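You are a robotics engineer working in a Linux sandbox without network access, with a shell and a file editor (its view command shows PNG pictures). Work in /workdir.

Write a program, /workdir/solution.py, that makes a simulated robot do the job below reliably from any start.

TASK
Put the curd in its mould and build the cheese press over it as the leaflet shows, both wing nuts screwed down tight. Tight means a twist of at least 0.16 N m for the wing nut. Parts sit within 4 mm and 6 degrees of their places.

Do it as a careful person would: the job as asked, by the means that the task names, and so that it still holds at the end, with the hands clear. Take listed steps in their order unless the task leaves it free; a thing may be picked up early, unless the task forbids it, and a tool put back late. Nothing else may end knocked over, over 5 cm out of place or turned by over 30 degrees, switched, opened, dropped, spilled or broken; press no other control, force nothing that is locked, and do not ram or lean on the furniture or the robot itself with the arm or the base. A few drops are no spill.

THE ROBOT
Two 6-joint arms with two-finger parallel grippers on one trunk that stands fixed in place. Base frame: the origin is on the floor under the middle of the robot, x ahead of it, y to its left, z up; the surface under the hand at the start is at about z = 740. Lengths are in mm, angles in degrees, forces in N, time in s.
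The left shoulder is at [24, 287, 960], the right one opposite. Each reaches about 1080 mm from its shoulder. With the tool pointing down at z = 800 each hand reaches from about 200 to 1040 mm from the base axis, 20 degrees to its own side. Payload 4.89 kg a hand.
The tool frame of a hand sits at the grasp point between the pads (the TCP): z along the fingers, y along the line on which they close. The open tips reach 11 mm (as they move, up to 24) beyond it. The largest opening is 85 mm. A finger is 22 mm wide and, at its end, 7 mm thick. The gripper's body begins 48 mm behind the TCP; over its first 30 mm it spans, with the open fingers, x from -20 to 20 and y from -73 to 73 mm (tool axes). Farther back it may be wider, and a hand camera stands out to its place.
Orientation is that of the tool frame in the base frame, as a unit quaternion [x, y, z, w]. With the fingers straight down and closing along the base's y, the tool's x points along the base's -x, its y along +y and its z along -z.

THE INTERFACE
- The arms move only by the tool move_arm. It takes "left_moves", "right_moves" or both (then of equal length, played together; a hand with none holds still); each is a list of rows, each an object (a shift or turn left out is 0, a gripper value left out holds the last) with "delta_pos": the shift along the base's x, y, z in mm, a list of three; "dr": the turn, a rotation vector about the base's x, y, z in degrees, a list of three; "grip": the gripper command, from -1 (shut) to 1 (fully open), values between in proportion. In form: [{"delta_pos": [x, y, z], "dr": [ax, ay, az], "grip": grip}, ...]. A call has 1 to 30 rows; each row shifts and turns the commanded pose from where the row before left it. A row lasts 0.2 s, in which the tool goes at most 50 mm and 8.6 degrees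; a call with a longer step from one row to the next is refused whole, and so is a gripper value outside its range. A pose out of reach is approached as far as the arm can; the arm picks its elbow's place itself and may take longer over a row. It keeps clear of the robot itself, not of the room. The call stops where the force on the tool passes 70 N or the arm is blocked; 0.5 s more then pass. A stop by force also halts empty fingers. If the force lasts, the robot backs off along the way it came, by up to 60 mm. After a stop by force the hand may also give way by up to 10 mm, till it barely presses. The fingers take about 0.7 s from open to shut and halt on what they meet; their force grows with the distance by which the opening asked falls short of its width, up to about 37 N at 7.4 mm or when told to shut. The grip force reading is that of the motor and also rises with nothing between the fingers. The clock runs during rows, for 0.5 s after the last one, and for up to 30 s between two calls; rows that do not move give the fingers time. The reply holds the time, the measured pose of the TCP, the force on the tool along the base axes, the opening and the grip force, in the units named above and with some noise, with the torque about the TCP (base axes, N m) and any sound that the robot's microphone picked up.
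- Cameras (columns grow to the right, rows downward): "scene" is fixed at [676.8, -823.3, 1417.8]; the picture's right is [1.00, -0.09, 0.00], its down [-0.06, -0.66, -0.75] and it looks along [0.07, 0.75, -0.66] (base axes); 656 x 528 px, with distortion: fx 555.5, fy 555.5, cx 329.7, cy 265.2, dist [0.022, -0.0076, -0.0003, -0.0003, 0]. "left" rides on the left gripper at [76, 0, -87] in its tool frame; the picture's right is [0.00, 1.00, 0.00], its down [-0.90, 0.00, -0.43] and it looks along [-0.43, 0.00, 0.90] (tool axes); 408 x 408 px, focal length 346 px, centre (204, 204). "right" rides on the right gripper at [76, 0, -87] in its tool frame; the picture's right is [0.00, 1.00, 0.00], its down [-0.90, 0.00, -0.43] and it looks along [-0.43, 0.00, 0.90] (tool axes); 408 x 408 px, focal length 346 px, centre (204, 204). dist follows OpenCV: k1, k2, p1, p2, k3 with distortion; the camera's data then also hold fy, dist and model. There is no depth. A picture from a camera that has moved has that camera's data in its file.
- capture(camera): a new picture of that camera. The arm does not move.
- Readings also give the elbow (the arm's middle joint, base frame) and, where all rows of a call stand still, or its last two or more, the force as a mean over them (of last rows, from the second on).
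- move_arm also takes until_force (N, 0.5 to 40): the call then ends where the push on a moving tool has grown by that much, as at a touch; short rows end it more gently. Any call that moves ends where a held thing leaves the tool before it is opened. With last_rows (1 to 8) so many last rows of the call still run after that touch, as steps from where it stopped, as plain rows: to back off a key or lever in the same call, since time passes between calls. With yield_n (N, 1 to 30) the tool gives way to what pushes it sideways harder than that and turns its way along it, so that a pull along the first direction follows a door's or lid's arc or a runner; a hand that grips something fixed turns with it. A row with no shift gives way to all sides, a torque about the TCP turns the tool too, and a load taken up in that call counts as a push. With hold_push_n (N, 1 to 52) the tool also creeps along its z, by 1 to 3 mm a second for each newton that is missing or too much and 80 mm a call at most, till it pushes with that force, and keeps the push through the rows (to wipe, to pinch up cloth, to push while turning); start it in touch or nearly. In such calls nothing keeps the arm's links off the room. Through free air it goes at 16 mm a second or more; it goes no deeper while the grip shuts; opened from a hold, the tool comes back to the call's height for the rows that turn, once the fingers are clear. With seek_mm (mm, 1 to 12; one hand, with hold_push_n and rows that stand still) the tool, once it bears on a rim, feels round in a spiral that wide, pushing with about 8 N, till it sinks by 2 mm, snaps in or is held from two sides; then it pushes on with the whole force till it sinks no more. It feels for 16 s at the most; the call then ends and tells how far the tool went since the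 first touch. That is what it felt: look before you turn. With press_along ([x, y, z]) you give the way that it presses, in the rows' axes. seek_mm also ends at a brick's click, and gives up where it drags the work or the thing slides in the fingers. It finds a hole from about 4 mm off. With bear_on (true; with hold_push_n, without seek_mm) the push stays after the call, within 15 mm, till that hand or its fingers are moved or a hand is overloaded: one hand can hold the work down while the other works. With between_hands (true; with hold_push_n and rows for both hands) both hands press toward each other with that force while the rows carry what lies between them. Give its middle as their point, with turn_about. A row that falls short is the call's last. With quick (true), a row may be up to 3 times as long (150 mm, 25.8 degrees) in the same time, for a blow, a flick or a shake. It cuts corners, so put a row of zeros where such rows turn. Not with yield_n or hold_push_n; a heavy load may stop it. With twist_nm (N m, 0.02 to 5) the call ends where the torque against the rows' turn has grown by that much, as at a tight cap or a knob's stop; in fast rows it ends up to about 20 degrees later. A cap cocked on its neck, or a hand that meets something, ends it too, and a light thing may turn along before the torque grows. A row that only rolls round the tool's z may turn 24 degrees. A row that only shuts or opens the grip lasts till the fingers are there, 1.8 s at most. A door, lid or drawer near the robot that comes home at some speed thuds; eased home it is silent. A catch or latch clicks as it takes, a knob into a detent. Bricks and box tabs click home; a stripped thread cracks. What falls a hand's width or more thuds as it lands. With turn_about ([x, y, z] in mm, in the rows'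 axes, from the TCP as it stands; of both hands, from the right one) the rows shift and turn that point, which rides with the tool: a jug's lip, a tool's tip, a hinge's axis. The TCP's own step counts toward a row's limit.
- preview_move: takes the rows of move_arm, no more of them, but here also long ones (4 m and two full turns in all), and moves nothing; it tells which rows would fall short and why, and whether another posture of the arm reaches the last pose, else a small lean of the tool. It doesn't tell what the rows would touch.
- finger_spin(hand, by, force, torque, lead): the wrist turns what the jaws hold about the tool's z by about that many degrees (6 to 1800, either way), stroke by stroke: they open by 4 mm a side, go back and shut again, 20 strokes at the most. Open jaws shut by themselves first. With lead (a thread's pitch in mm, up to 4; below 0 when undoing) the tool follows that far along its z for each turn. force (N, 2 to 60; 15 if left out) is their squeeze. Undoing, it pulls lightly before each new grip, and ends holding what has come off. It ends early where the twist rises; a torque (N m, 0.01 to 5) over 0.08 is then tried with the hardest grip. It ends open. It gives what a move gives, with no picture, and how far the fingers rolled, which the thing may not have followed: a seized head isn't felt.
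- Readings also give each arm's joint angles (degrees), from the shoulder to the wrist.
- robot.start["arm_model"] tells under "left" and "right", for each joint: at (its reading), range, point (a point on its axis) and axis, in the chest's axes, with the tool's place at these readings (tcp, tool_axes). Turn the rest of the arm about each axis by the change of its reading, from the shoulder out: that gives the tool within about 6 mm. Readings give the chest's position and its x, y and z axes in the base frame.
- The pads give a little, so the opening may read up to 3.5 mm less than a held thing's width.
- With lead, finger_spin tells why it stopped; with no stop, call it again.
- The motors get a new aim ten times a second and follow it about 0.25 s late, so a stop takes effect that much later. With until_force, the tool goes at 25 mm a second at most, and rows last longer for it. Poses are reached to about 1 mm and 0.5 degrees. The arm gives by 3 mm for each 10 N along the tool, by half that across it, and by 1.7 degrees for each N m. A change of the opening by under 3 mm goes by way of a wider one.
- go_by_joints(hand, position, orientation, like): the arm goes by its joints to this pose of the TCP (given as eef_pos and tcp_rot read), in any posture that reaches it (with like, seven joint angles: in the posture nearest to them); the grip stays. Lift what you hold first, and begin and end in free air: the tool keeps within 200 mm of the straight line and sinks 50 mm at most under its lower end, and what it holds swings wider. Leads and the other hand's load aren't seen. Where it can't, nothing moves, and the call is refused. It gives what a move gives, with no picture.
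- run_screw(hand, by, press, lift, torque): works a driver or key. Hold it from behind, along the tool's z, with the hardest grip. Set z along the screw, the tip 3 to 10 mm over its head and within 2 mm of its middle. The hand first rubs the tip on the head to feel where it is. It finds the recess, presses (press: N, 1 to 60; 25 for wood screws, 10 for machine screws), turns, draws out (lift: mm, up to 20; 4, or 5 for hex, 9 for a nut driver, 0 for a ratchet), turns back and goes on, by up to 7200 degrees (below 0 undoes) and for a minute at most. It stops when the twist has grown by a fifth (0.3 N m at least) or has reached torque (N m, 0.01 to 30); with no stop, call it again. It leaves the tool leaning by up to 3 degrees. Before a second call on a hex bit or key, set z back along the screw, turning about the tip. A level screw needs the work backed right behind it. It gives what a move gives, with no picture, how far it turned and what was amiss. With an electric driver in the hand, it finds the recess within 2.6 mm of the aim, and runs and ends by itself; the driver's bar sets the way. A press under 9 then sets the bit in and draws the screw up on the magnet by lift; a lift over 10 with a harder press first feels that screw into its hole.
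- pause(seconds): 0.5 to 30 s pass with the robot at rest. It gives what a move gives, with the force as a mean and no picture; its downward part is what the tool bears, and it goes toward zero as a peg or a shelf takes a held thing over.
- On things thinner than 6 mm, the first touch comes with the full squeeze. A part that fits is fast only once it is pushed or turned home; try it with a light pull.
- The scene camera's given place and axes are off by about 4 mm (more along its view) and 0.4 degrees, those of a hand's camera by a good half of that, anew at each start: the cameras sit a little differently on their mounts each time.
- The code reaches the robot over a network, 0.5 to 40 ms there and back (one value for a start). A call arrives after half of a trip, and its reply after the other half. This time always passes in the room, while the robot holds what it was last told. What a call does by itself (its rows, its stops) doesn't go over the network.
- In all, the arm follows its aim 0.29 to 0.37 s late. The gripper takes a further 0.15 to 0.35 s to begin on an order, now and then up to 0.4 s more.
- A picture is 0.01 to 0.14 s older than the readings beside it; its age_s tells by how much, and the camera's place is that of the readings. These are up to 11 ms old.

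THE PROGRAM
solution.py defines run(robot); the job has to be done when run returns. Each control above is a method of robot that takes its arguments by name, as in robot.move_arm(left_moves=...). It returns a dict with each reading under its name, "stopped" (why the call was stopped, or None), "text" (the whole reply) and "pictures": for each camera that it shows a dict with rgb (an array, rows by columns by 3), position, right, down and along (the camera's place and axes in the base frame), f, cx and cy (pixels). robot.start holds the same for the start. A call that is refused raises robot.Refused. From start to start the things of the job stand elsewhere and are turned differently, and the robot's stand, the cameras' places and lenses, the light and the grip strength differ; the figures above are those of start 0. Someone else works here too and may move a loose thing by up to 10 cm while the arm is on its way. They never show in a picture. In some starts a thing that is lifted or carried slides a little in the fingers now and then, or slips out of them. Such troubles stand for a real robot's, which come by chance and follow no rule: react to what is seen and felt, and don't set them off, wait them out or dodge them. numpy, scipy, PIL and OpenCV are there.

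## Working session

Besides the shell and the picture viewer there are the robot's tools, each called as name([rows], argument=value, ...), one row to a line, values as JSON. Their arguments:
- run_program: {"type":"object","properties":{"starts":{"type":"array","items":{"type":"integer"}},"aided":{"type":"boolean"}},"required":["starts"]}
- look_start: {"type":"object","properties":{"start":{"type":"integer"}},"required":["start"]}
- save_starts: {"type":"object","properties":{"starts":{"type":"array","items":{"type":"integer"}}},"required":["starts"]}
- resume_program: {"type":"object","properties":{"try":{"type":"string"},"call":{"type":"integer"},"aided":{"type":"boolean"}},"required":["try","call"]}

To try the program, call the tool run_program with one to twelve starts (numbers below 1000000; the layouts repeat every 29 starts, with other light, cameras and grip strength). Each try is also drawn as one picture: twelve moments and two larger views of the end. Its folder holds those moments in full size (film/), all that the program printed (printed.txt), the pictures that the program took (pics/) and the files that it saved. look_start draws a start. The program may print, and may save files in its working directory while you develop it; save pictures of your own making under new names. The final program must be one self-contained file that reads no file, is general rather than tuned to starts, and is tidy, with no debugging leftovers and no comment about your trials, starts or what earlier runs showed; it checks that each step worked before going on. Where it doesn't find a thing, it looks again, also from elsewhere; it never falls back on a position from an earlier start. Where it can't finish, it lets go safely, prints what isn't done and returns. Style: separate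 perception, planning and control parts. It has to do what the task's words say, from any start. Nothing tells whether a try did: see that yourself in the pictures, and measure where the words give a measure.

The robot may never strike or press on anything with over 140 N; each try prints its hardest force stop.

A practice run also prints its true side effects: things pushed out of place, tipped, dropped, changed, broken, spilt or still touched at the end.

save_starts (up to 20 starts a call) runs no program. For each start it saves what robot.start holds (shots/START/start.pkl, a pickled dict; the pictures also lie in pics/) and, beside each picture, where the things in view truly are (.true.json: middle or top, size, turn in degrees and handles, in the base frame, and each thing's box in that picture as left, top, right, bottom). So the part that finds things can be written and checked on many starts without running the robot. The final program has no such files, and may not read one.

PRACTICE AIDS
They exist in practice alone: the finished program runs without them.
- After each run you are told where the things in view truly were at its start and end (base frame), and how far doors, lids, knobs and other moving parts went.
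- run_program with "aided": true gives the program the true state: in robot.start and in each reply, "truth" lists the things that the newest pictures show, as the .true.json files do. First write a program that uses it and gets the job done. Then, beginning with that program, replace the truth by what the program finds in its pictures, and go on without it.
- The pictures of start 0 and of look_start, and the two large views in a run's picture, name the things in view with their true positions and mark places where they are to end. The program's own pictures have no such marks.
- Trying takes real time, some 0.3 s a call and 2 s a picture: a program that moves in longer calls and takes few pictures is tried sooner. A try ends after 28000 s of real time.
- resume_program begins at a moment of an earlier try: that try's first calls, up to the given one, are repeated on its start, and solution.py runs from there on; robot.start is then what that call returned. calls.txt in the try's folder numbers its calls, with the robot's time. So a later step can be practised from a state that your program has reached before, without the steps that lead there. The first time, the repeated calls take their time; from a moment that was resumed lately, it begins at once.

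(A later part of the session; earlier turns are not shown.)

```bash
cd /workdir && cat src/a_head.py src/b_cat.py src/e_arm.py
```

```text
"""Builds a cheese press over the curd, as the leaflet shows.

The file has five parts: geometry, the catalogue of the press's parts, perception (pictures to
poses), planning (poses to grasps, viewpoints and routes) and control (the arms and the job).
Lengths are in mm, angles in degrees, forces in N; a pose is a 4 x 4 matrix in the base frame.
"""
from dataclasses import dataclass
from functools import lru_cache
from itertools import product

import cv2
import numpy as np
from scipy import ndimage
from scipy.spatial import ConvexHull
from scipy.spatial.transform import Rotation

# ------------------------------------------------------------------------------------------------
# Geometry
# ------------------------------------------------------------------------------------------------

X, Y, UP = np.eye(3)
FLAT = np.array([1.0, 1.0, 0.0])


def unit(v):
    v = np.asarray(v, float)
    return v / np.maximum(np.linalg.norm(v, axis=-1, keepdims=True), 1e-9)


def spin(axis, degrees):
    return Rotation.from_rotvec(unit(axis) * degrees, degrees=True).as_matrix()


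def turn_between(before, after):
    """The rotation vector that takes one attitude into another."""
    return Rotation.from_matrix(after @ before.T).as_rotvec(degrees=True)


def heading(degrees):
    return np.array([np.cos(np.radians(degrees)), np.sin(np.radians(degrees)), 0.0])


def bearing(v):
    return np.degrees(np.arctan2(v[1], v[0]))


def angle(a, b):
    return np.degrees(np.arccos(np.clip(unit(a) @ unit(b), -1, 1)))


def apart(a, b):
    """The distance between points as seen from above."""
    return np.linalg.norm(np.asarray(a)[..., :2] - np.asarray(b)[..., :2], axis=-1)


def wrap(degrees, period=360):
    return (degrees + period / 2) % period - period / 2


def pose(attitude=np.eye(3), position=(0, 0, 0)):
    T = np.eye(4)
    T[:3, :3], T[:3, 3] = attitude, position
    return T


def shifted(T, by):
    return pose(T[:3, :3], T[:3, 3] + by)


def backed(tool, by):
    """The tool's pose after it has drawn back along its fingers."""
    return shifted(tool, -by * tool[:3, 2])


def turned(T, attitude, about):
    """The pose T after a turn about a point."""
    return pose(attitude @ T[:3, :3], about + attitude @ (T[:3, 3] - about))


def place(T, points):
    return np.asarray(points, float) @ T[:3, :3].T + T[:3, 3]


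def inverse(T):
    return pose(T[:3, :3].T, -T[:3, :3].T @ T[:3, 3])


def down(yaw):
    """The tool pointing down; at yaw 0 its camera is on the side of the robot."""
    return spin(UP, yaw) @ np.diag([-1.0, 1.0, -1.0])


def lathe(*profile, at=(0, 0), sides=36):
    """The corners of a turned shape with the given (radius, height) profile."""
    rim = np.array([heading(360 * i / sides) for i in range(sides)])
    return np.concatenate([rim * radius + [*at, z] for radius, z in profile])


def block(xs, ys, zs):
    return np.array(list(product(xs, ys, zs)), float)


class Solid:
    """A shape made of convex pieces, with sample points along all of its edges.

    marks are circles drawn on level faces: (radius, height, +1 on top or -1 below, x).
    A hollow solid is open at its top, so that what stands inside can be seen through there.
    Edges lower than seen_from are left out: a wall that mirrors the ground shows no foot.
    """

    def __init__(self, pieces, marks=(), spacing=4.0, hollow=False, seen_from=-np.inf):
        self.pieces, self.hollow, self.planes, samples = pieces, hollow, [], []
        for corners in pieces:
            hull = ConvexHull(corners)
            self.planes.append(np.unique(hull.equations.round(5), axis=0))
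            for one, neighbours in enumerate(hull.neighbors):
                for other in neighbours[neighbours > one]:
                    faces = hull.equations[[one, other]]
                    if faces[0, :3] @ faces[1, :3] < 0.9999:
                        ends = np.intersect1d(hull.simplices[one], hull.simplices[other])
                        samples += self._along(*corners[ends], faces, spacing)
        for radius, z, side, x in marks:
            rim = lathe((radius / 0.99, z), at=(x, 0), sides=22)
            for a, b in zip(rim, np.roll(rim, 1, axis=0)):
                samples += self._along(a, b, np.array([[0, 0, side, -side * z]] * 2), 99)
        samples = [sample for sample in samples if sample[0][2] > seen_from]
        self.points, self.tangents, self.faces, self.lengths = map(np.array, zip(*samples))
        bend = np.sum(self.faces[:, 0, :3] * self.faces[:, 1, :3], axis=1)
        self.sharp = (bend < 0.85) | (bend > 0.9999)
        self.outward = unit(self.faces[:, :, :3].sum(axis=1))
        self.corners = np.concatenate(pieces)
        self.middle = (self.corners.min(axis=0) + self.corners.max(axis=0)) / 2
        self.half = self.corners.max(axis=0) - self.middle
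        self.radius = np.linalg.norm(self.corners - self.middle, axis=1).max()

    @staticmethod
    def _along(a, b, faces, spacing):
        length = np.linalg.norm(b - a)
        count = max(1, round(length / spacing))
        return [(a + (b - a) * (i + 0.5) / count, (b - a) / length, faces, length / count)
                for i in range(count)]

    def edges_seen(self, eyes):
        """For eyes in the solid's frame: which samples are on its outline, and which on creases."""
        facing = (eyes @ self.faces.reshape(-1, 4)[:, :3].T + self.faces[..., 3].ravel()) > 0
        one, other = facing[..., 0::2], facing[..., 1::2]
        return one ^ other, one & other & self.sharp

    def distance(self, points, limit):
        """About how near the points come to the solid (in its frame), if nearer than limit."""
        points = points[np.all(np.abs(points - self.middle) < self.half + limit, axis=1)]
        return min((points @ planes[:, :3].T + planes[:, 3]).max(axis=1).min(initial=limit)
                   for planes in self.planes)

    def hides(self, points, eye):
        """Which of the points the solid hides from the eye (all in the solid's frame)."""
        hidden = np.zeros(len(points), bool)
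        for planes in self.planes:
            start = points @ planes[:, :3].T + planes[:, 3] + 0.4
            slope = (eye - points) @ planes[:, :3].T
            cross = -start / np.where(np.abs(slope) < 1e-9, 1e-9, slope)
            enter = np.where(slope < 0, cross, 0).max(axis=1)
            leave = np.where(slope >= 0, cross, np.inf)
            crossed = enter < np.minimum(leave.min(axis=1), 1)
            if self.hollow:
                crossed &= (enter > 0) | (planes[leave.argmin(axis=1), 2] < 0.99)
            hidden |= crossed
        return hidden



# ------------------------------------------------------------------------------------------------
# Catalogue: the parts (origin in the middle of the underside, z up), the hand and the leaflet
# ------------------------------------------------------------------------------------------------

TABLE = 740.0
ROD_X, ROD_TOP, PEG_SHOULDER = 77.0, 219.0, 18.0
LEVELS = np.array([0, 10, 16, PEG_SHOULDER])  # table, peg board, bar, peg


@dataclass(eq=False)
class Kind:
    name: str
    colour: str
    solid: Solid
    round: bool = True
    reversible: bool = False


def wing(side):
    outline = [(6.5, 1.5), (10.5, 3.5), (21, 14.5), (20.5, 22), (13.5, 22), (6.5, 12)]
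    return np.array([(side * x, y, z) for x, z in outline for y in (-1.8, 1.8)])


def bore(radius, top, bottom=0, x=0):
    return [(radius, top, 1, x), (radius, bottom, -1, x)]


BASE = Kind("base", "dark wood", Solid(
    [block((-104.6, 104.6), (-61.6, 61.6), (1, 34))]
    + [lathe((4, 34), (4, ROD_TOP), at=(x, 0), sides=12) for x in (-ROD_X, ROD_X)],
    [(44.5, 36.5, 1, 0), (48.5, 36.5, 1, 0)], 5), round=False)
BOARD = Kind("peg board", "dark wood", Solid(
    [block((-99.5, 99.5), (-49.5, 49.5), (0, 10))]), round=False)
PEG = Kind("peg", "dark wood", Solid(
    [lathe((8, 10), (8, PEG_SHOULDER), sides=12), lathe((3, PEG_SHOULDER), (3, 24), sides=8)]))
PEG_PLACES = block((-65, 0, 65), (-26, 26), (0,))
SAUCER = Kind("saucer", "grey", Solid([lathe((36, 0), (59, 12))], hollow=True))
PAN = Kind("pan", "grey", Solid(
    [lathe((42, 0), (52.2, 20.5))], [(50, 20.5, 1, 0)], hollow=True, seen_from=1))
MOULD = Kind("mould", "grey", Solid(
    [lathe((34.5, 0), (34.5, 74))], [(31.5, 74, 1, 0)], hollow=True))
CURD = Kind("curd", "cream", Solid(
    [lathe((24, 0), (28.5, 5), (28.5, 49), (24, 54))]), reversible=True)
FOLLOWER = Kind("follower", "pale wood", Solid(
    [lathe((28.6, 0), (29.4, 12)), lathe((7, 12), (7, 30), (5, 33), sides=18)], spacing=3))
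PUSHER = Kind("pusher", "blue", Solid(
    [lathe((23, 0), (23, 36))], bore(7.3, 36), 3), reversible=True)
BAR = Kind("bar", "pale wood", Solid(
    [block((-98, 98), (-16, 16), (0, 16))], bore(4.4, 16, x=-ROD_X) + bore(4.4, 16, x=ROD_X)),
    round=False, reversible=True)
SPRING = Kind("spring", "red", Solid(
    [lathe((8.5, 0.5), (8.5, 27.5), sides=24)], bore(5.5, 27.5, 0.5), 2), reversible=True)
WASHER = Kind("washer", "grey", Solid(
    [lathe((12.5, 0), (12.5, 5))], bore(4.2, 5), 2.5), reversible=True)
NUT = Kind("wing nut", "brass", Solid(
    [lathe((8, 0), (8, 12), sides=24), wing(1), wing(-1)], bore(3.6, 12), 2), round=False)
PITCH = 1.25


@dataclass(eq=False)
class Thing:
    kind: Kind
    pose: np.ndarray
    quality: float = 0.0

    @property
    def middle(self):
        return place(self.pose, self.kind.solid.middle)

    @property
    def corners(self):
        return place(self.pose, self.kind.solid.corners)

    @property
    def tilt(self):
        return angle(self.pose[:3, 2], UP)

    @property
    def flipped(self):
        """The pose with the other end up."""
        return turned(self.pose, spin(self.pose[:3, 0], 180), self.middle)

    def distance(self, points, limit):
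        return self.kind.solid.distance(place(inverse(self.pose), points), limit)

    def gap(self, other, limit):
        """About how much air there is between two things, if less than limit."""
        sizes = self.kind.solid.radius + other.kind.solid.radius
        if np.linalg.norm(self.middle - other.middle) > sizes + limit:
            return limit
        return min(a.kind.solid.distance(place(inverse(a.pose) @ b.pose, b.kind.solid.points), limit)
                   for a, b in ((self, other), (other, self)))


@dataclass(eq=False)
class Seat:
    """A step of the leaflet. Heights are above the table: level is that of the part's underside
    in its place, entry that of the rim or tip which it has to get past."""
    kind: Kind
    level: float
    entry: float
    x: float = 0.0
    centred_on: Kind = BASE
    tips_above: float = 0.0
    part: Thing = None

    @property
    def on_rod(self):
        return self.entry == ROD_TOP


def leaflet():
    """The steps in their order."""
    def pair(kind, level, **more):
        return [Seat(kind, level, ROD_TOP, x, **more) for x in (-ROD_X, ROD_X)]

    return [Seat(PAN, 34, 38), Seat(MOULD, 38, 56),
            Seat(CURD, 42, 112, centred_on=MOULD, tips_above=114),
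            Seat(FOLLOWER, 96, 112, centred_on=MOULD), Seat(PUSHER, 108, 129, centred_on=FOLLOWER),
            Seat(BAR, 144, ROD_TOP), *pair(SPRING, 160), Seat(BAR, 188, ROD_TOP),
            *pair(WASHER, 204, tips_above=205), *pair(NUT, 209)]


MOUNT = pose(spin(Y, -25.47) @ spin(UP, 90), (76, 0, -86.7))
WIDE_OPEN = 85.0


def tip_reach(opening):
    """How far the finger tips stand out beyond the TCP at this opening."""
    return -32.8 + np.sqrt(57.0 ** 2 - (opening / 2 - 5.8) ** 2)


def finger_pieces(opening):
    """The pads and knuckles at this opening, as convex pieces in the tool frame."""
    half, tip = opening / 2, tip_reach(opening)
    pad = np.concatenate([block((-11, 11), (half, half + 7), (tip,)),
                          block((-11, 11), (half, half + 12.5), (tip - 7, tip - 38))])
    knuckle = np.concatenate([block((-14, 14), (half, half + 15), (tip - 34,)),
                              block((-20, 20), (half - 4, half + 31), (tip - 45,)),
                              block((-20, 20), (half - 4, 45 + 0.33 * opening), (-48, -78))])
    return [piece * [1, side, 1] for piece in (pad, knuckle) for side in (1, -1)]


@lru_cache(maxsize=None)
def hand(opening):
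    """The whole hand with its camera, at an opening in whole mm."""
    body = [block((-22, 22), (-45, 45), (-48, -98)), lathe((42, -96), (42, -205), sides=12),
            block((20, 100), (-18, 18), (-76, -115)), block((-58, -20), (-18, 18), (-78, -120))]
    return Kind("hand", "grey", Solid(finger_pieces(opening) + body, spacing=7))


PADS = Kind("open pads", "grey", Solid(
    [np.concatenate([block((11,), (44, 49.1), (-26.7, 10.8)),
                     block((-11,), (42.5, 49.1), (-26.7, 10.8))]) * [1, side, 1]
     for side in (1, -1)], spacing=1.5))



# ------------------------------------------------------------------------------------------------
# Control
# ------------------------------------------------------------------------------------------------

LIGHT, FIRM = 3.0, 6.0  # the forces at which a feeling move ends


class Mishap(Exception):
    """A step has gone wrong; it can be tried again after a fresh look."""


class Stuck(Exception):
    """The job cannot go on."""


def rows_between(start, goal, step):
    shift, turn = goal[:3, 3] - start[:3, 3], turn_between(start[:3, :3], goal[:3, :3])
    count = int(max(np.linalg.norm(shift) / step, np.linalg.norm(turn) / 8.3)) + 1
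    return [{"delta_pos": list(shift / count), "dr": list(turn / count)}] * count


def grip_row(opening):
    return {"grip": 2 * opening / WIDE_OPEN - 1}


class Arm:
    """One arm with its gripper and its camera; load is the thing that it carries, by the grasp."""

    def __init__(self, robot, side):
        start = robot.start
        self.robot, self.side, self.camera = robot, side, Camera()
        self.link = Linkage(np.add(start["chest position"], start["arm_model"][side]["point"][0]))
        self.load = self.grasp = None
        self.read(start)

    def read(self, reply):
        attitude = Rotation.from_quat(reply[f"{self.side}_tcp_rot"]).as_matrix()
        self.tool = pose(attitude, reply[f"{self.side}_eef_pos"])
        self.opening = reply[f"{self.side}_opening"]
        self.twist = -np.dot(reply[f"{self.side}_moment"], attitude[:, 2])
        if self.load:
            self.load.pose = self.tool @ inverse(self.grasp.hold)

    def pause(self, seconds=0.5):
        self.read(self.robot.pause(seconds=seconds))

    def look(self):
        self.pause()
        picture = self.robot.capture(camera=self.side)["pictures"][self.side]
        return View(picture, self.camera, self.tool, self.opening)

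    def is_pinching(self, width):
        return max(1.5, width - 5) < self.opening < width + 5

    def play(self, rows, **options):
        """Plays rows of moves, and tells whether the robot stopped them early."""
        for first in range(0, len(rows), 30):
            reply = self.robot.move_arm(**{f"{self.side}_moves": rows[first:first + 30]}, **options)
            self.read(reply)
            if reply["stopped"] and self.load:
                self.pause(1)
            if self.load and self.opening < max(1.5, self.grasp.width - 12):
                raise Mishap(f"The {self.load.kind.name} has slipped from the fingers")
            if reply["stopped"]:
                return True
        return False

    def follow(self, route, opening=None):
        """Goes through free air: up to the route's first pose, across, and down to its last."""
        legs = [rows_between(a, b, 40) for a, b in zip([self.tool] + route, route)]
        corner = {} if opening is None else grip_row(opening)
        stopped = self.play(legs[0] + [corner] + sum(legs[1:-1], []) + [{}] + legs[-1] * (len(legs) > 1))
        if stopped or np.linalg.norm(self.tool[:3, 3] - route[-1][:3, 3]) > 15:
            raise Mishap(f"The {self.side} arm was held up on its way")

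    def feel(self, goal, force):
        """Goes slowly to the goal, and tells whether it has touched something before that."""
        return self.play(rows_between(self.tool, goal, 4), until_force=force)

    def settle(self, goal, within):
        """Corrects the last small error, which matters most across the vertical."""
        for _ in range(7):
            shift = goal[:3, 3] - self.tool[:3, 3]
            turn = turn_between(self.tool[:3, :3], goal[:3, :3])
            if max(np.linalg.norm(shift * [1, 1, 0.5]), np.linalg.norm(turn * [0.6, 0.6, 1.3])) < within:
                return
            if self.play(rows_between(np.eye(4), pose(spin(turn, 0.7 * np.linalg.norm(turn)), 0.7 * shift), 4)):
                raise Mishap(f"The {self.side} arm has met something")

    def open_to(self, opening):
        self.load = None
        self.play([grip_row(opening)])

    def back_off(self):
        """Draws the open fingers back the way that they came in."""
        self.play(rows_between(self.tool, self.link.drawn_in(backed(self.tool, APPROACH)), 12))

    def seek(self):
        """Feels round for the hole under what it holds, and lets it sink in."""
        self.play([{}] * 3, hold_push_n=2, seek_mm=3)

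    def roll(self, degrees, step, sink=0.0, **options):
        """Turns the wrist clockwise, and tells whether the robot stopped it early."""
        count, axis = int(abs(degrees) / step) + 1, self.tool[:3, 2]
        row = {"dr": list(axis * degrees / count), "delta_pos": list(axis * sink / count)}
        return self.play([row] * count, **options)
```

```bash
cd /workdir && cat src/c_see.py src/c_tfind.py
```

```text
# ------------------------------------------------------------------------------------------------
# Perception
# ------------------------------------------------------------------------------------------------

# Each colour is a stretch in the plane of log(red / green) and log(blue / green), both taken
# relative to the table top, which cancels the light and the camera's colour cast.
COLOURS = {
    "table": ((0.0, 0.02), (-0.02, -0.12)),
    "grey": ((0.18, 0.2), (0.24, -0.05)),
    "cream": ((0.26, -0.16), (0.29, -0.36)),
    "pale wood": ((0.43, -0.2), (0.54, -0.35)),
    "dark wood": ((0.44, 0.0), (0.68, -0.36)),
    "brass": ((0.38, -0.46), (0.62, -1.15)),
    "red": ((0.95, 0.1), (2.2, 0.05)),
    "blue": ((-0.1, 0.5), (-0.5, 0.7)),
}


# How far a pose may stray in a fit: along its own axes and about them.
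RESTING = np.array([20, 20, 0.01, 0.01, 0.01, 10])
UPRIGHT = np.array([5, 5, 3, 0.01, 0.01, 10])
SLIDING = np.array([0.01, 0.01, 6, 0.01, 0.01, 0.01])
SHIFTING = np.array([3, 0.03, 3, 0.3, 8, 0.3])
LOOSE = np.array([5.0, 5, 5, 10, 10, 10])
MOUNTED = np.array([2.0, 2, 2, 0.3, 0.3, 0.3])


def lookup(image, uv):
    """The image's values at pixel positions of any shape."""
    flat = uv.reshape(-1, 2).astype(np.float32)
    rows = np.resize(flat, (-(-len(flat) // 1024), 1024, 2))
    values = cv2.remap(image, rows, None, cv2.INTER_LINEAR, borderMode=cv2.BORDER_REPLICATE)
    return values.reshape(-1, *image.shape[2:])[:len(flat)].reshape(*uv.shape[:-1], *image.shape[2:])


def blank(mask, uv):
    """Zeroes the mask within the hull of the pixels and a margin around it."""
    outline = cv2.convexHull(uv.round().astype(np.int32))
    cv2.fillConvexPoly(mask, outline, 0)
    cv2.polylines(mask, [outline], True, 0, 13)


class Camera:
    """What is learnt about a hand camera: its true mount on the tool and the colour of the table."""

    def __init__(self):
        self.mount = MOUNT
        self.table_colour = None

    def learn_colour(self, views):
        pixels = np.concatenate([view.rgb[view.clear > 0] for view in views])
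        green = pixels[(pixels[:, 1] > 1.12 * pixels[:, 0]) & (pixels[:, 1] > 0.8 * pixels[:, 2])]
        self.table_colour = np.median(green[green[:, 1] >= np.percentile(green[:, 1], 25)], axis=0)


class View:
    """One picture of a hand camera, with the tool's pose and opening when it was taken."""

    def __init__(self, picture, camera, tool, opening):
        self.rgb, self.camera, self.tool = picture["rgb"].astype(np.float32), camera, tool
        self.focal, self.centre = picture["f"], np.array([picture["cx"], picture["cy"]]) - 0.5
        self.clear = np.zeros(self.rgb.shape[:2], np.float32)
        self.clear[2:-2, 2:-2] = 1
        for piece in finger_pieces(opening):
            blank(self.clear, self.project(place(tool, piece)))
        red, green, blue = np.moveaxis(cv2.GaussianBlur(self.rgb, (0, 0), 0.7), -1, 0)
        self.texture = np.dstack([(red + green + blue) / 3, 1.5 * (red - green), 1.5 * (blue - green)])
        self._shares = None

    @property
    def eye(self):
        return self.tool @ self.camera.mount

    def project(self, points):
        local = place(inverse(self.eye), points)
        return local[..., :2] / np.maximum(local[..., 2:], 5) * self.focal + self.centre

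    def shows(self, point, radius):
        """Whether some of a ball lies within the picture."""
        local = place(inverse(self.eye), point)
        return np.abs(local[:2]).max() < local[2] * self.centre[0] / self.focal + 1.2 * radius

    def share(self, colour):
        """For each pixel, how surely it has this colour (0 to 1)."""
        if self._shares is None:
            smooth = cv2.GaussianBlur(self.rgb, (0, 0), 0.8)
            logs = np.log((smooth + 4) / (self.camera.table_colour + 4))
            chroma = logs[..., [0, 2]] - logs[..., 1:2]
            spread = 0.06 + 1.5 / (smooth.mean(axis=2) + 4)
            misses = []
            for a, b in np.array(list(COLOURS.values()), np.float32):
                along = np.clip((chroma - a) @ (b - a) / ((b - a) @ (b - a)), 0, 1)
                misses.append(np.sum((chroma - a - along[..., None] * (b - a)) ** 2, axis=2))
            odds = np.exp((np.min(misses, axis=0) - misses) / (2 * spread ** 2))
            self._shares = dict(zip(COLOURS, (odds / odds.sum(axis=0)).astype(np.float32)))
        return self._shares[colour]

    def across(self, points, tangents, outward):
        """Pixels of edge points, the edges' outward normals there, and pixels per mm along them."""
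        uv = self.project(points)
        along = self.project(points + tangents) - uv
        normals = unit(along)[:, ::-1] * [1, -1]
        side = np.sum(normals * (self.project(points + outward) - uv), axis=1, keepdims=True)
        return uv, np.where(side < 0, -normals, normals), np.linalg.norm(along, axis=1)

    def edges_near(self, uv, normals, span):
        """The offset and the strength of the likeliest edge across each point, within span."""
        steps = np.arange(-round(2 * span) - 2, round(2 * span) + 3) / 2
        lines = uv[:, None] + steps[:, None] * normals[:, None]
        aside = normals[:, None, ::-1] * [1, -1]
        profile = sum(lookup(self.texture, lines + k * aside) for k in (-1, 0, 1)) / 3
        change = np.linalg.norm(profile[:, 2:] - profile[:, :-2], axis=2)
        change /= profile[..., 0].mean(axis=1, keepdims=True) + 25
        before, here, after = change[:, :-2], change[:, 1:-1], change[:, 2:]
        peaks = np.where((here >= before) & (here > after), here, 0)
        best = np.argmax(np.sqrt(peaks) * np.exp(-0.7 * (steps[2:-2] / span) ** 2), axis=1)
        a, b, c = (values[np.arange(len(uv)), best] for values in (before, here, after))
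        fraction = np.clip((a - c) / np.minimum(2 * (a - 2 * b + c), -1e-6), -0.5, 0.5)
        return steps[2:-2][best] + 0.5 * fraction, peaks[np.arange(len(uv)), best]


def visible_edges(thing, view, others=()):
    """Indices of the thing's edge samples that the view shows, and which are on the outline."""
    solid, eye = thing.kind.solid, view.eye[:3, 3]
    outline, crease = solid.edges_seen(place(inverse(thing.pose), eye))
    shown = np.flatnonzero(outline | crease)
    if thing.kind is PADS:
        return shown[np.abs(solid.tangents[shown, 0]) < 0.5], None
    shown = shown[lookup(view.clear, view.project(place(thing.pose, solid.points[shown]))) > 0.9]
    ray = unit(thing.middle - eye)
    for other in [thing] + [other for other in others if other is not thing]:
        miss = np.linalg.norm(np.cross(other.middle - eye, ray))
        if len(shown) and miss < 1.3 * (solid.radius + other.kind.solid.radius):
            points = place(inverse(other.pose) @ thing.pose, solid.points[shown])
            shown = shown[~other.kind.solid.hides(points, place(inverse(other.pose), eye))]
    return shown, outline[shown]


def zoom(thing, view):
    """By how much to widen tolerances in pixels for a thing that is seen from close by."""
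    distance = np.linalg.norm(thing.middle - view.eye[:3, 3])
    return 1.0 if thing.kind is PADS else max(1.0, 0.6 * view.focal / distance)


def measure_edges(thing, view, shown, span):
    """World points, pixels, normals, weights, offsets and strengths of the edges in a view."""
    solid, attitude = thing.kind.solid, thing.pose[:3, :3]
    points = place(thing.pose, solid.points[shown])
    uv, normals, scale = view.across(points, solid.tangents[shown] @ attitude.T,
                                     solid.outward[shown] @ attitude.T)
    weights = np.minimum(solid.lengths[shown] * scale / 4, 1.5)
    return (points, uv, normals, weights) + view.edges_near(uv, normals, span)


def painted(solid):
    """Which edge samples have the kind's colour: all but those of the base's steel rods."""
    return solid.points[:, 2] < 80


def nudged(T, twist):
    """The pose T after a small shift and turn (radians), both in its own frame."""
    return T @ pose(Rotation.from_rotvec(twist[3:]).as_matrix(), twist[:3])


def fit(things, views, slack, others=(), spans=(7, 5, 4, 3, 2, 2), cameras=(), frame=None):
    """Moves the things till their edges lie on the pictures' edges, and grades the result.

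    slack is how far each may stray along (mm) and about (degrees) its own axes, or those of the
    given frame. The mounts of the cameras that are named are corrected along with the poses.
    """
    axes = {thing: pose(position=thing.kind.solid.middle) if frame is None
            else inverse(thing.pose) @ frame for thing in things}
    prior = np.ravel([[*slack[:5], 0.01 if thing.kind.round and frame is None else slack[5]]
                      for thing in things] + [MOUNTED] * len(cameras))
    prior = prior * np.resize([1, 1, 1] + [np.pi / 180] * 3, len(prior))
    strayed = np.zeros(len(prior))
    sights = [(thing, view) for thing, view in product(things, views)
              if view.shows(thing.middle, thing.kind.solid.radius)]
    sights += [(Thing(PADS, view.tool), view) for view in views if view.camera in cameras]
    for span in spans:
        lhs, rhs = np.diag(prior ** -2.0), -strayed * prior ** -2.0
        for thing, view in sights:
            shown, _ = visible_edges(thing, view, others)
            if len(shown) < 6:
                continue
            wide = span * zoom(thing, view)
            points, uv, normals, weights, offsets, strengths = measure_edges(thing, view, shown, wide)
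            local = place(inverse(view.eye), points)
            pull = np.column_stack([normals * view.focal, np.sum(normals * (view.centre - uv), axis=1)])
            pull /= local[:, 2:]
            rows = np.zeros((len(shown), len(prior)))
            if thing in things:
                own = pull @ view.eye[:3, :3].T @ (thing.pose @ axes[thing])[:3, :3]
                levers = place(inverse(axes[thing]), thing.kind.solid.points[shown])
                i = 6 * things.index(thing)
                rows[:, i:i + 6] = np.hstack([own, np.cross(levers, own)])
            if view.camera in cameras:
                j = 6 * (len(things) + cameras.index(view.camera))
                rows[:, j:j + 6] = -np.hstack([pull, np.cross(local, pull)])
            weights = weights * np.minimum(strengths / 0.12, 1) / (1 + (2.5 * offsets / wide) ** 2)
            weights *= (span / wide) ** 2
            lhs += rows.T @ (rows * weights[:, None])
            rhs += rows.T @ (offsets * weights)
        step = np.linalg.solve(lhs, rhs)
        strayed += step
        for thing, twist in zip(things, step.reshape(-1, 6)):
            thing.pose = nudged(thing.pose @ axes[thing], twist) @ inverse(axes[thing])
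        for camera, twist in zip(cameras, step.reshape(-1, 6)[len(things):]):
            camera.mount = nudged(camera.mount, twist)
    for thing in things:
        thing.quality = grade(thing, views, others)


def grade(thing, views, others=()):
    """How well the pictures bear out the thing at its pose (0 to 1), by edges and by colour."""
    edges, colours = np.array([0.0, 3.0]), np.array([0.0, 1.0])
    for view in views:
        shown, outline = visible_edges(thing, view, others)
        if len(shown) >= 6:
            wide = 2 * zoom(thing, view)
            _, uv, normals, weights, offsets, strengths = measure_edges(thing, view, shown, wide)
            found = np.minimum(strengths / 0.1, 1) * np.exp(-(offsets / (0.75 * wide)) ** 2)
            inside = lookup(view.share(thing.kind.colour), uv - 1.25 * wide * normals)
            outline = outline & painted(thing.kind.solid)[shown]
            edges += found @ weights, weights.sum()
            colours += inside @ (weights * outline), weights @ outline
    return edges[0] / edges[1] * min(1.0, colours[0] / colours[1] / 0.6)


def find_pads(view):
    """Shifts the camera's mount till the open pads are drawn on their picture."""
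    pads = Thing(PADS, view.tool)
    shown, _ = visible_edges(pads, view)
    points, _, normals, *_ = measure_edges(pads, view, shown, 2)
    shifts = block(*[np.arange(-8, 8.1, 0.8)] * 3)
    uv = view.project(points - shifts[:, None])
    grey = np.log(view.texture[..., 0] + 20)
    contrast = np.abs(lookup(grey, uv + 1.5 * normals) - lookup(grey, uv - 1.5 * normals))
    ends = np.abs(PADS.solid.tangents[shown, 1]) > 0.5
    best = shifts[np.argmax(np.minimum(contrast, 0.4) @ (1 + 2 * ends))]
    view.camera.mount = inverse(view.tool) @ shifted(view.eye, best)




CHANCE = np.random.default_rng(0)
CELL = 3.0
AREA = np.dstack(np.meshgrid(np.arange(380, 1250, CELL), np.arange(-720, 780, CELL), [TABLE],
                             indexing="ij"))


def colour_at(points, views, colour):
    """The mean share of the colour at the points' pixels, and how many views show each point."""
    total, count = 0.0, 0.0
    for view in views:
        uv = view.project(points)
        shown = lookup(view.clear, uv)
        total, count = total + shown * lookup(view.share(colour), uv), count + shown
    return total / np.maximum(count, 0.5), count


def footprint(corners, shape, origin):
    """The cells of a grid that lie under a convex piece."""
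    cells = np.zeros(shape, np.uint8)
    outline = cv2.convexHull((16 * (corners[:, 1::-1] - origin[1::-1]) / CELL).round().astype(np.int32))
    return cv2.fillConvexPoly(cells, outline, 1, shift=4) > 0


def spot(kind, views, allowed, raised=0.0):
    """The upright poses where the views show most of the kind's colour and shape, best first."""
    body = kind.solid.pieces[0]
    picture, _ = colour_at(AREA + UP * (raised + body[:, 2].max()), views, kind.colour)
    size = int(np.linalg.norm(body[:, :2], axis=1).max() / CELL) + 7
    yaws = np.arange(0, 180, 180 if kind.round or kind is NUT else 4)
    scores = []
    for yaw in yaws:
        inside = footprint(body @ spin(UP, yaw).T, (2 * size + 1,) * 2, -size * CELL * FLAT)
        distance = CELL * ndimage.distance_transform_edt(~inside)
        around = (distance > 6) & (distance < 18)
        stamp = inside / inside.sum() - around / around.sum()
        scores.append(cv2.filter2D(picture.astype(np.float32), -1, stamp))
    best, yaw = np.max(scores, axis=0) * allowed, yaws[np.argmax(scores, axis=0)]
    peaks = np.argwhere((best == ndimage.maximum_filter(best, 9)) & (best > 0.08))
    return [Thing(kind, pose(spin(UP, yaw[cell]), AREA[cell] + UP * raised), best[cell])
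            for cell in sorted(map(tuple, peaks), key=lambda cell: -best[cell])]


def support(kind, attitudes, middles, view, width):
    """For many poses at once: how many of the edges the view bears out, less those it doesn't."""
    solid = kind.solid
    eyes = np.einsum("nji,nj->ni", attitudes, view.eye[:3, 3] - middles) + solid.middle
    outline, crease = solid.edges_seen(eyes)
    used = painted(solid) & (np.arange(len(solid.points)) % 2 == 0)
    n, s = np.nonzero((outline | crease) & used)
    own = np.stack([solid.points - solid.middle, solid.tangents, solid.outward], axis=2)
    points, tangents, outward = np.moveaxis(attitudes[n] @ own[s], 2, 0)
    uv, normals, scale = view.across(points + middles[n], tangents, outward)
    inner, outer = uv - width * normals, uv + width * normals
    inside, outside = lookup(view.texture, inner), lookup(view.texture, outer)
    contrast = np.linalg.norm(inside - outside, axis=1) / (np.maximum(inside, outside)[:, 0] + 25)
    contrast = np.minimum(contrast / 0.35, 1)
    within, without = (lookup(view.share(kind.colour), side) for side in (inner, outer))
    merit = np.where(outline[n, s], (0.3 + within) * contrast + within * (1 - without) - 0.9,
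                     0.5 * np.maximum(within, without) * contrast - 0.17)
    return np.bincount(n, merit * solid.lengths[s] * scale * lookup(view.clear, uv), len(middles))


def sift(kind, views, attitudes, middles, freedom, breadth):
    """Improves a crowd of guessed poses in rounds; gives the best few that differ, as Things."""
    size = kind.solid.radius
    views = [view for view in views if view.shows(middles.mean(axis=0), size + 20)]
    for step, width in ((1.0, 4), (0.6, 3), (0.4, 2.5), (0.25, 2), (0.0, 2)):
        lowest = (attitudes[:, 2] @ (kind.solid.corners - kind.solid.middle).T).min(axis=1)
        middles[:, 2] = np.maximum(middles[:, 2], TABLE - 1 - lowest)
        merit = sum((support(kind, attitudes, middles, view, width) for view in views),
                    np.zeros(len(middles)))
        leaders, order = [], np.argsort(-merit)
        while len(order) and len(leaders) < breadth:
            leaders.append(order[0])
            alike = np.abs(np.einsum("nij,ij->nj", attitudes[order], attitudes[order[0]]))
            order = order[(alike[:, 2 * kind.round:].min(axis=1) < 0.98)
                          | (np.linalg.norm(middles[order] - middles[order[0]], axis=1) > size / 2)]
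        chosen = np.repeat(leaders, 40)
        noise = CHANCE.normal(size=(len(chosen), 6)) * step * freedom
        noise[::40] = 0
        attitudes = Rotation.from_rotvec(noise[:, 3:] * 4.5 / size).as_matrix() @ attitudes[chosen]
        middles = middles[chosen] + noise[:, :3] * (1.5 + size / 25)
    return [Thing(kind, pose(attitude, middle - attitude @ kind.solid.middle))
            for attitude, middle in zip(attitudes[::40], middles[::40])]


def locate(guess, views, others=()):
    """The upright pose near a rough guess that best explains the views."""
    reach = np.linspace(-1, 1, 15) * min(guess.kind.solid.radius, 20)
    middles = guess.middle + block(reach, reach, (0,))
    attitudes = np.repeat([guess.pose[:3, :3]], len(middles), axis=0)
    thing = sift(guess.kind, views, attitudes, middles, np.array([1, 1, 0, 0, 0, 1]), 2)[0]
    fit([thing], views, RESTING, others, spans=(4, 3, 2, 2))
    return thing


def orient(kind, views, near, others=()):
    """The pose, however it lies, that best explains the views of a thing somewhere near a point."""
    reach = np.linspace(-1, 1, 25) * (25 + kind.solid.radius / 2)
    points = block(near[0] + reach, near[1] + reach, near[2] + reach / 1.5)
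    points = points[points[:, 2] > TABLE + 2]
    share, count = colour_at(points, views, kind.colour)
    odds = (share * count) ** 8 + 1e-9
    middles = points[CHANCE.choice(len(points), 6000, p=odds / odds.sum())]
    attitudes = Rotation.random(len(middles), random_state=CHANCE).as_matrix()
    upright = Rotation.from_rotvec(np.outer(CHANCE.uniform(0, np.pi, 1000), UP)).as_matrix()
    things = sift(kind, views, attitudes, middles, np.ones(6), 40)[:16]
    things += sift(kind, views, upright, middles[:1000], np.array([1, 1, 1, 0.5, 0.5, 1]), 8)[:4]
    for thing in things:
        fit([thing], views, LOOSE, others, spans=(4, 3, 3, 2, 2))
        thing.quality -= 0.04 * max(0, TABLE - 2.5 - thing.corners[:, 2].min())
    return max(things, key=lambda thing: thing.quality)


def recognise(guess, views, others=()):
    """The pose of a thing that stands or lies near the guess; exactly upright if it is about so."""
    kind = guess.kind
    if kind is BASE:
        return locate(guess, views, others)
    thing = orient(kind, views, guess.middle, others)
    if kind.reversible and thing.tilt > 90:
        thing.pose = thing.flipped
    standing = [locate(guess, views, others)]
    if thing.tilt < 15:
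        upright = Thing(kind, levelled(thing.pose, thing.middle))
        fit([upright], views, UPRIGHT, others, spans=(3, 2, 2))
        off = min(TABLE + LEVELS - upright.pose[2, 3], key=abs)
        if abs(off) < 3:
            upright.pose = shifted(upright.pose, off * UP)
            fit([upright], views, RESTING, others, spans=(2, 2))
        standing.append(upright)
    best = max(standing, key=lambda option: option.quality)
    return best if best.quality > thing.quality - 0.04 else thing


def levelled(T, about, leaving=0.0):
    """The pose T turned the shortest way till its z axis is upright, or as far off as is left."""
    axis = np.cross(T[:3, 2], UP) + 1e-6 * T[:3, 0]
    return turned(T, spin(axis, max(0.0, angle(T[:3, 2], UP) - leaving)), about)


def footprint_holds(thing, point):
    """Whether a point is within a few mm of the thing as seen from above."""
    return thing.distance([[*point[:2], thing.pose[2, 3] + 3], [*point[:2], thing.middle[2]]], 8) < 8


class Bench:
    """What stands where: the table top, the things on it, and room left by whatever else is there.

    The maps are over the cells of AREA; inland and room are distances from the table's edge and
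    from the fixtures, such as the leaflet, of which only the ground plan is known.
    """

    def __init__(self, views):
        green = [colour_at(AREA, [view], "table")[0] for view in views]
        self.bare = np.max(green, axis=0) > 0.5
        patches, _ = ndimage.label(ndimage.binary_opening(self.bare, iterations=3))
        largest = patches == np.argmax(np.bincount(patches.ravel())[1:]) + 1
        top = footprint(AREA[largest], largest.shape, AREA[0, 0])
        self.inland = CELL * ndimage.distance_transform_edt(top)
        self.room = np.full(top.shape, 1000.0)
        self.wall = AREA[top][:, 1].max() + 80  # a wall runs along the table's left end
        self.things = []
        self.failed_grasps = []

    def all_of(self, kind):
        return [thing for thing in self.things if thing.kind is kind]

    def is_taken(self, guess):
        """Whether a known thing already accounts for the place of this one."""
        def inside(a, b):
            if a.kind.solid.hollow and a.kind.colour != b.kind.colour:
                return False
            body = a.kind.solid.planes[0]
            return (body[:, :3] @ place(inverse(a.pose), b.middle) + body[:, 3]).max() < 1

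        return any(inside(thing, guess) or inside(guess, thing)
                   or (thing.kind is guess.kind and np.linalg.norm(thing.middle - guess.middle) < 15)
                   for thing in self.things if thing.kind is not PEG)

    def guesses(self, kind, views, raised=0.0):
        """Places on the table, within the arms' reach, that look like this kind of thing."""
        allowed = (self.inland > 6) & (self.room > 0) & (AREA[..., 0] < 1100)
        return spot(kind, views, allowed, raised)

    def fresh_guesses(self, kind, views):
        """Those guesses that no known thing of the same colour accounts for."""
        alike = [thing for thing in self.things if thing.kind.colour == kind.colour and kind is not BASE]
        return [guess for guess in self.guesses(kind, views)
                if not any(footprint_holds(thing, guess.middle) for thing in alike)]

    def enter_standing(self, wanted, views):
        """Adds the best finds among things that stand upright, up to the wanted numbers."""
        finds = []
        for kind, count in wanted.items():
            if len(self.all_of(kind)) < count:
                guesses = self.guesses(kind, views, PEG_SHOULDER * (kind is WASHER))
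                finds += [locate(guess, views) for guess in guesses[:3 + 2 * count]]
        for thing in sorted(finds, key=lambda thing: -thing.quality):
            needed = len(self.all_of(thing.kind)) < wanted[thing.kind]
            if needed and thing.quality > (0.62 if thing.kind is WASHER else 0.46) and not self.is_taken(thing):
                self.things.append(thing)

    def enter_fixtures(self, views):
        """Adds the board's pegs, and marks as fixtures all large things that have no name."""
        for board in self.all_of(BOARD):
            self.things += [Thing(PEG, pose(position=at)) for at in place(board.pose, PEG_PLACES)]
        shown = np.zeros(self.bare.shape, bool)
        for view in views:
            unexplained = view.clear.copy()
            for thing in self.things:
                for piece in thing.kind.solid.pieces:
                    blank(unexplained, view.project(place(thing.pose, piece)))
            shown |= lookup(unexplained, view.project(AREA)) > 0.5
        odd = shown & ~self.bare & (self.inland > 0)
        cores = CELL * ndimage.distance_transform_edt(odd) > 21
        if cores.any():
            self.room = CELL * ndimage.distance_transform_edt(~cores) - 24

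    def at(self, chart, points):
        """The values of one of the maps under these points."""
        cells = np.round((points[..., :2] - AREA[0, 0, :2]) / CELL).astype(int)
        return chart[tuple(np.moveaxis(np.clip(cells, 0, np.array(chart.shape) - 1), -1, 0))]

    def room_at(self, points):
        """How far points are from the wall and from the fixtures, which lean back and are not tall."""
        heights = points[:, 2] - TABLE
        room = self.at(self.room, points - 0.45 * heights[:, None] * X)
        return np.minimum(np.maximum(room, heights - 290), self.wall - points[:, 1])


def refit(thing, views, others):
    """A thing that should be about where it was, as the views show it."""
    again = Thing(thing.kind, thing.pose)
    others = [other for other in others if other is not thing]
    fit([again], views, RESTING if thing.tilt < 0.5 else LOOSE / 10, others, spans=(6, 4, 3, 2, 2))
    return again


def shows_top(thing, view):
    """Whether the view has the colour of a round thing all over the middle of its top."""
    radius, _, height = thing.kind.solid.half
    top = place(thing.pose, lathe((0.2 * radius, 2 * height), (0.45 * radius, 2 * height)))
    return colour_at(top, [view], thing.kind.colour)[0].mean() > 0.33


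def refit_held(thing, view, others):
    """The held thing as the view shows it: slid down between the pads, or else shifted there."""
    others = [other for other in others if other is not thing]
    pads = view.tool @ pose(position=(0, 0, 16))
    options = []
    for slide in range(0, 16, 3):
        option = Thing(thing.kind, shifted(thing.pose, slide * view.tool[:3, 2]))
        fit([option], [view], SLIDING, others, spans=(4, 3, 2), frame=pads)
        option.quality -= 0.006 * slide
        options.append(option)
    slid = max(options, key=lambda option: option.quality)
    askew = Thing(thing.kind, slid.pose)
    fit([askew], [view], SHIFTING, others, frame=pads)
    return askew if askew.quality > slid.quality + 0.1 else slid
```

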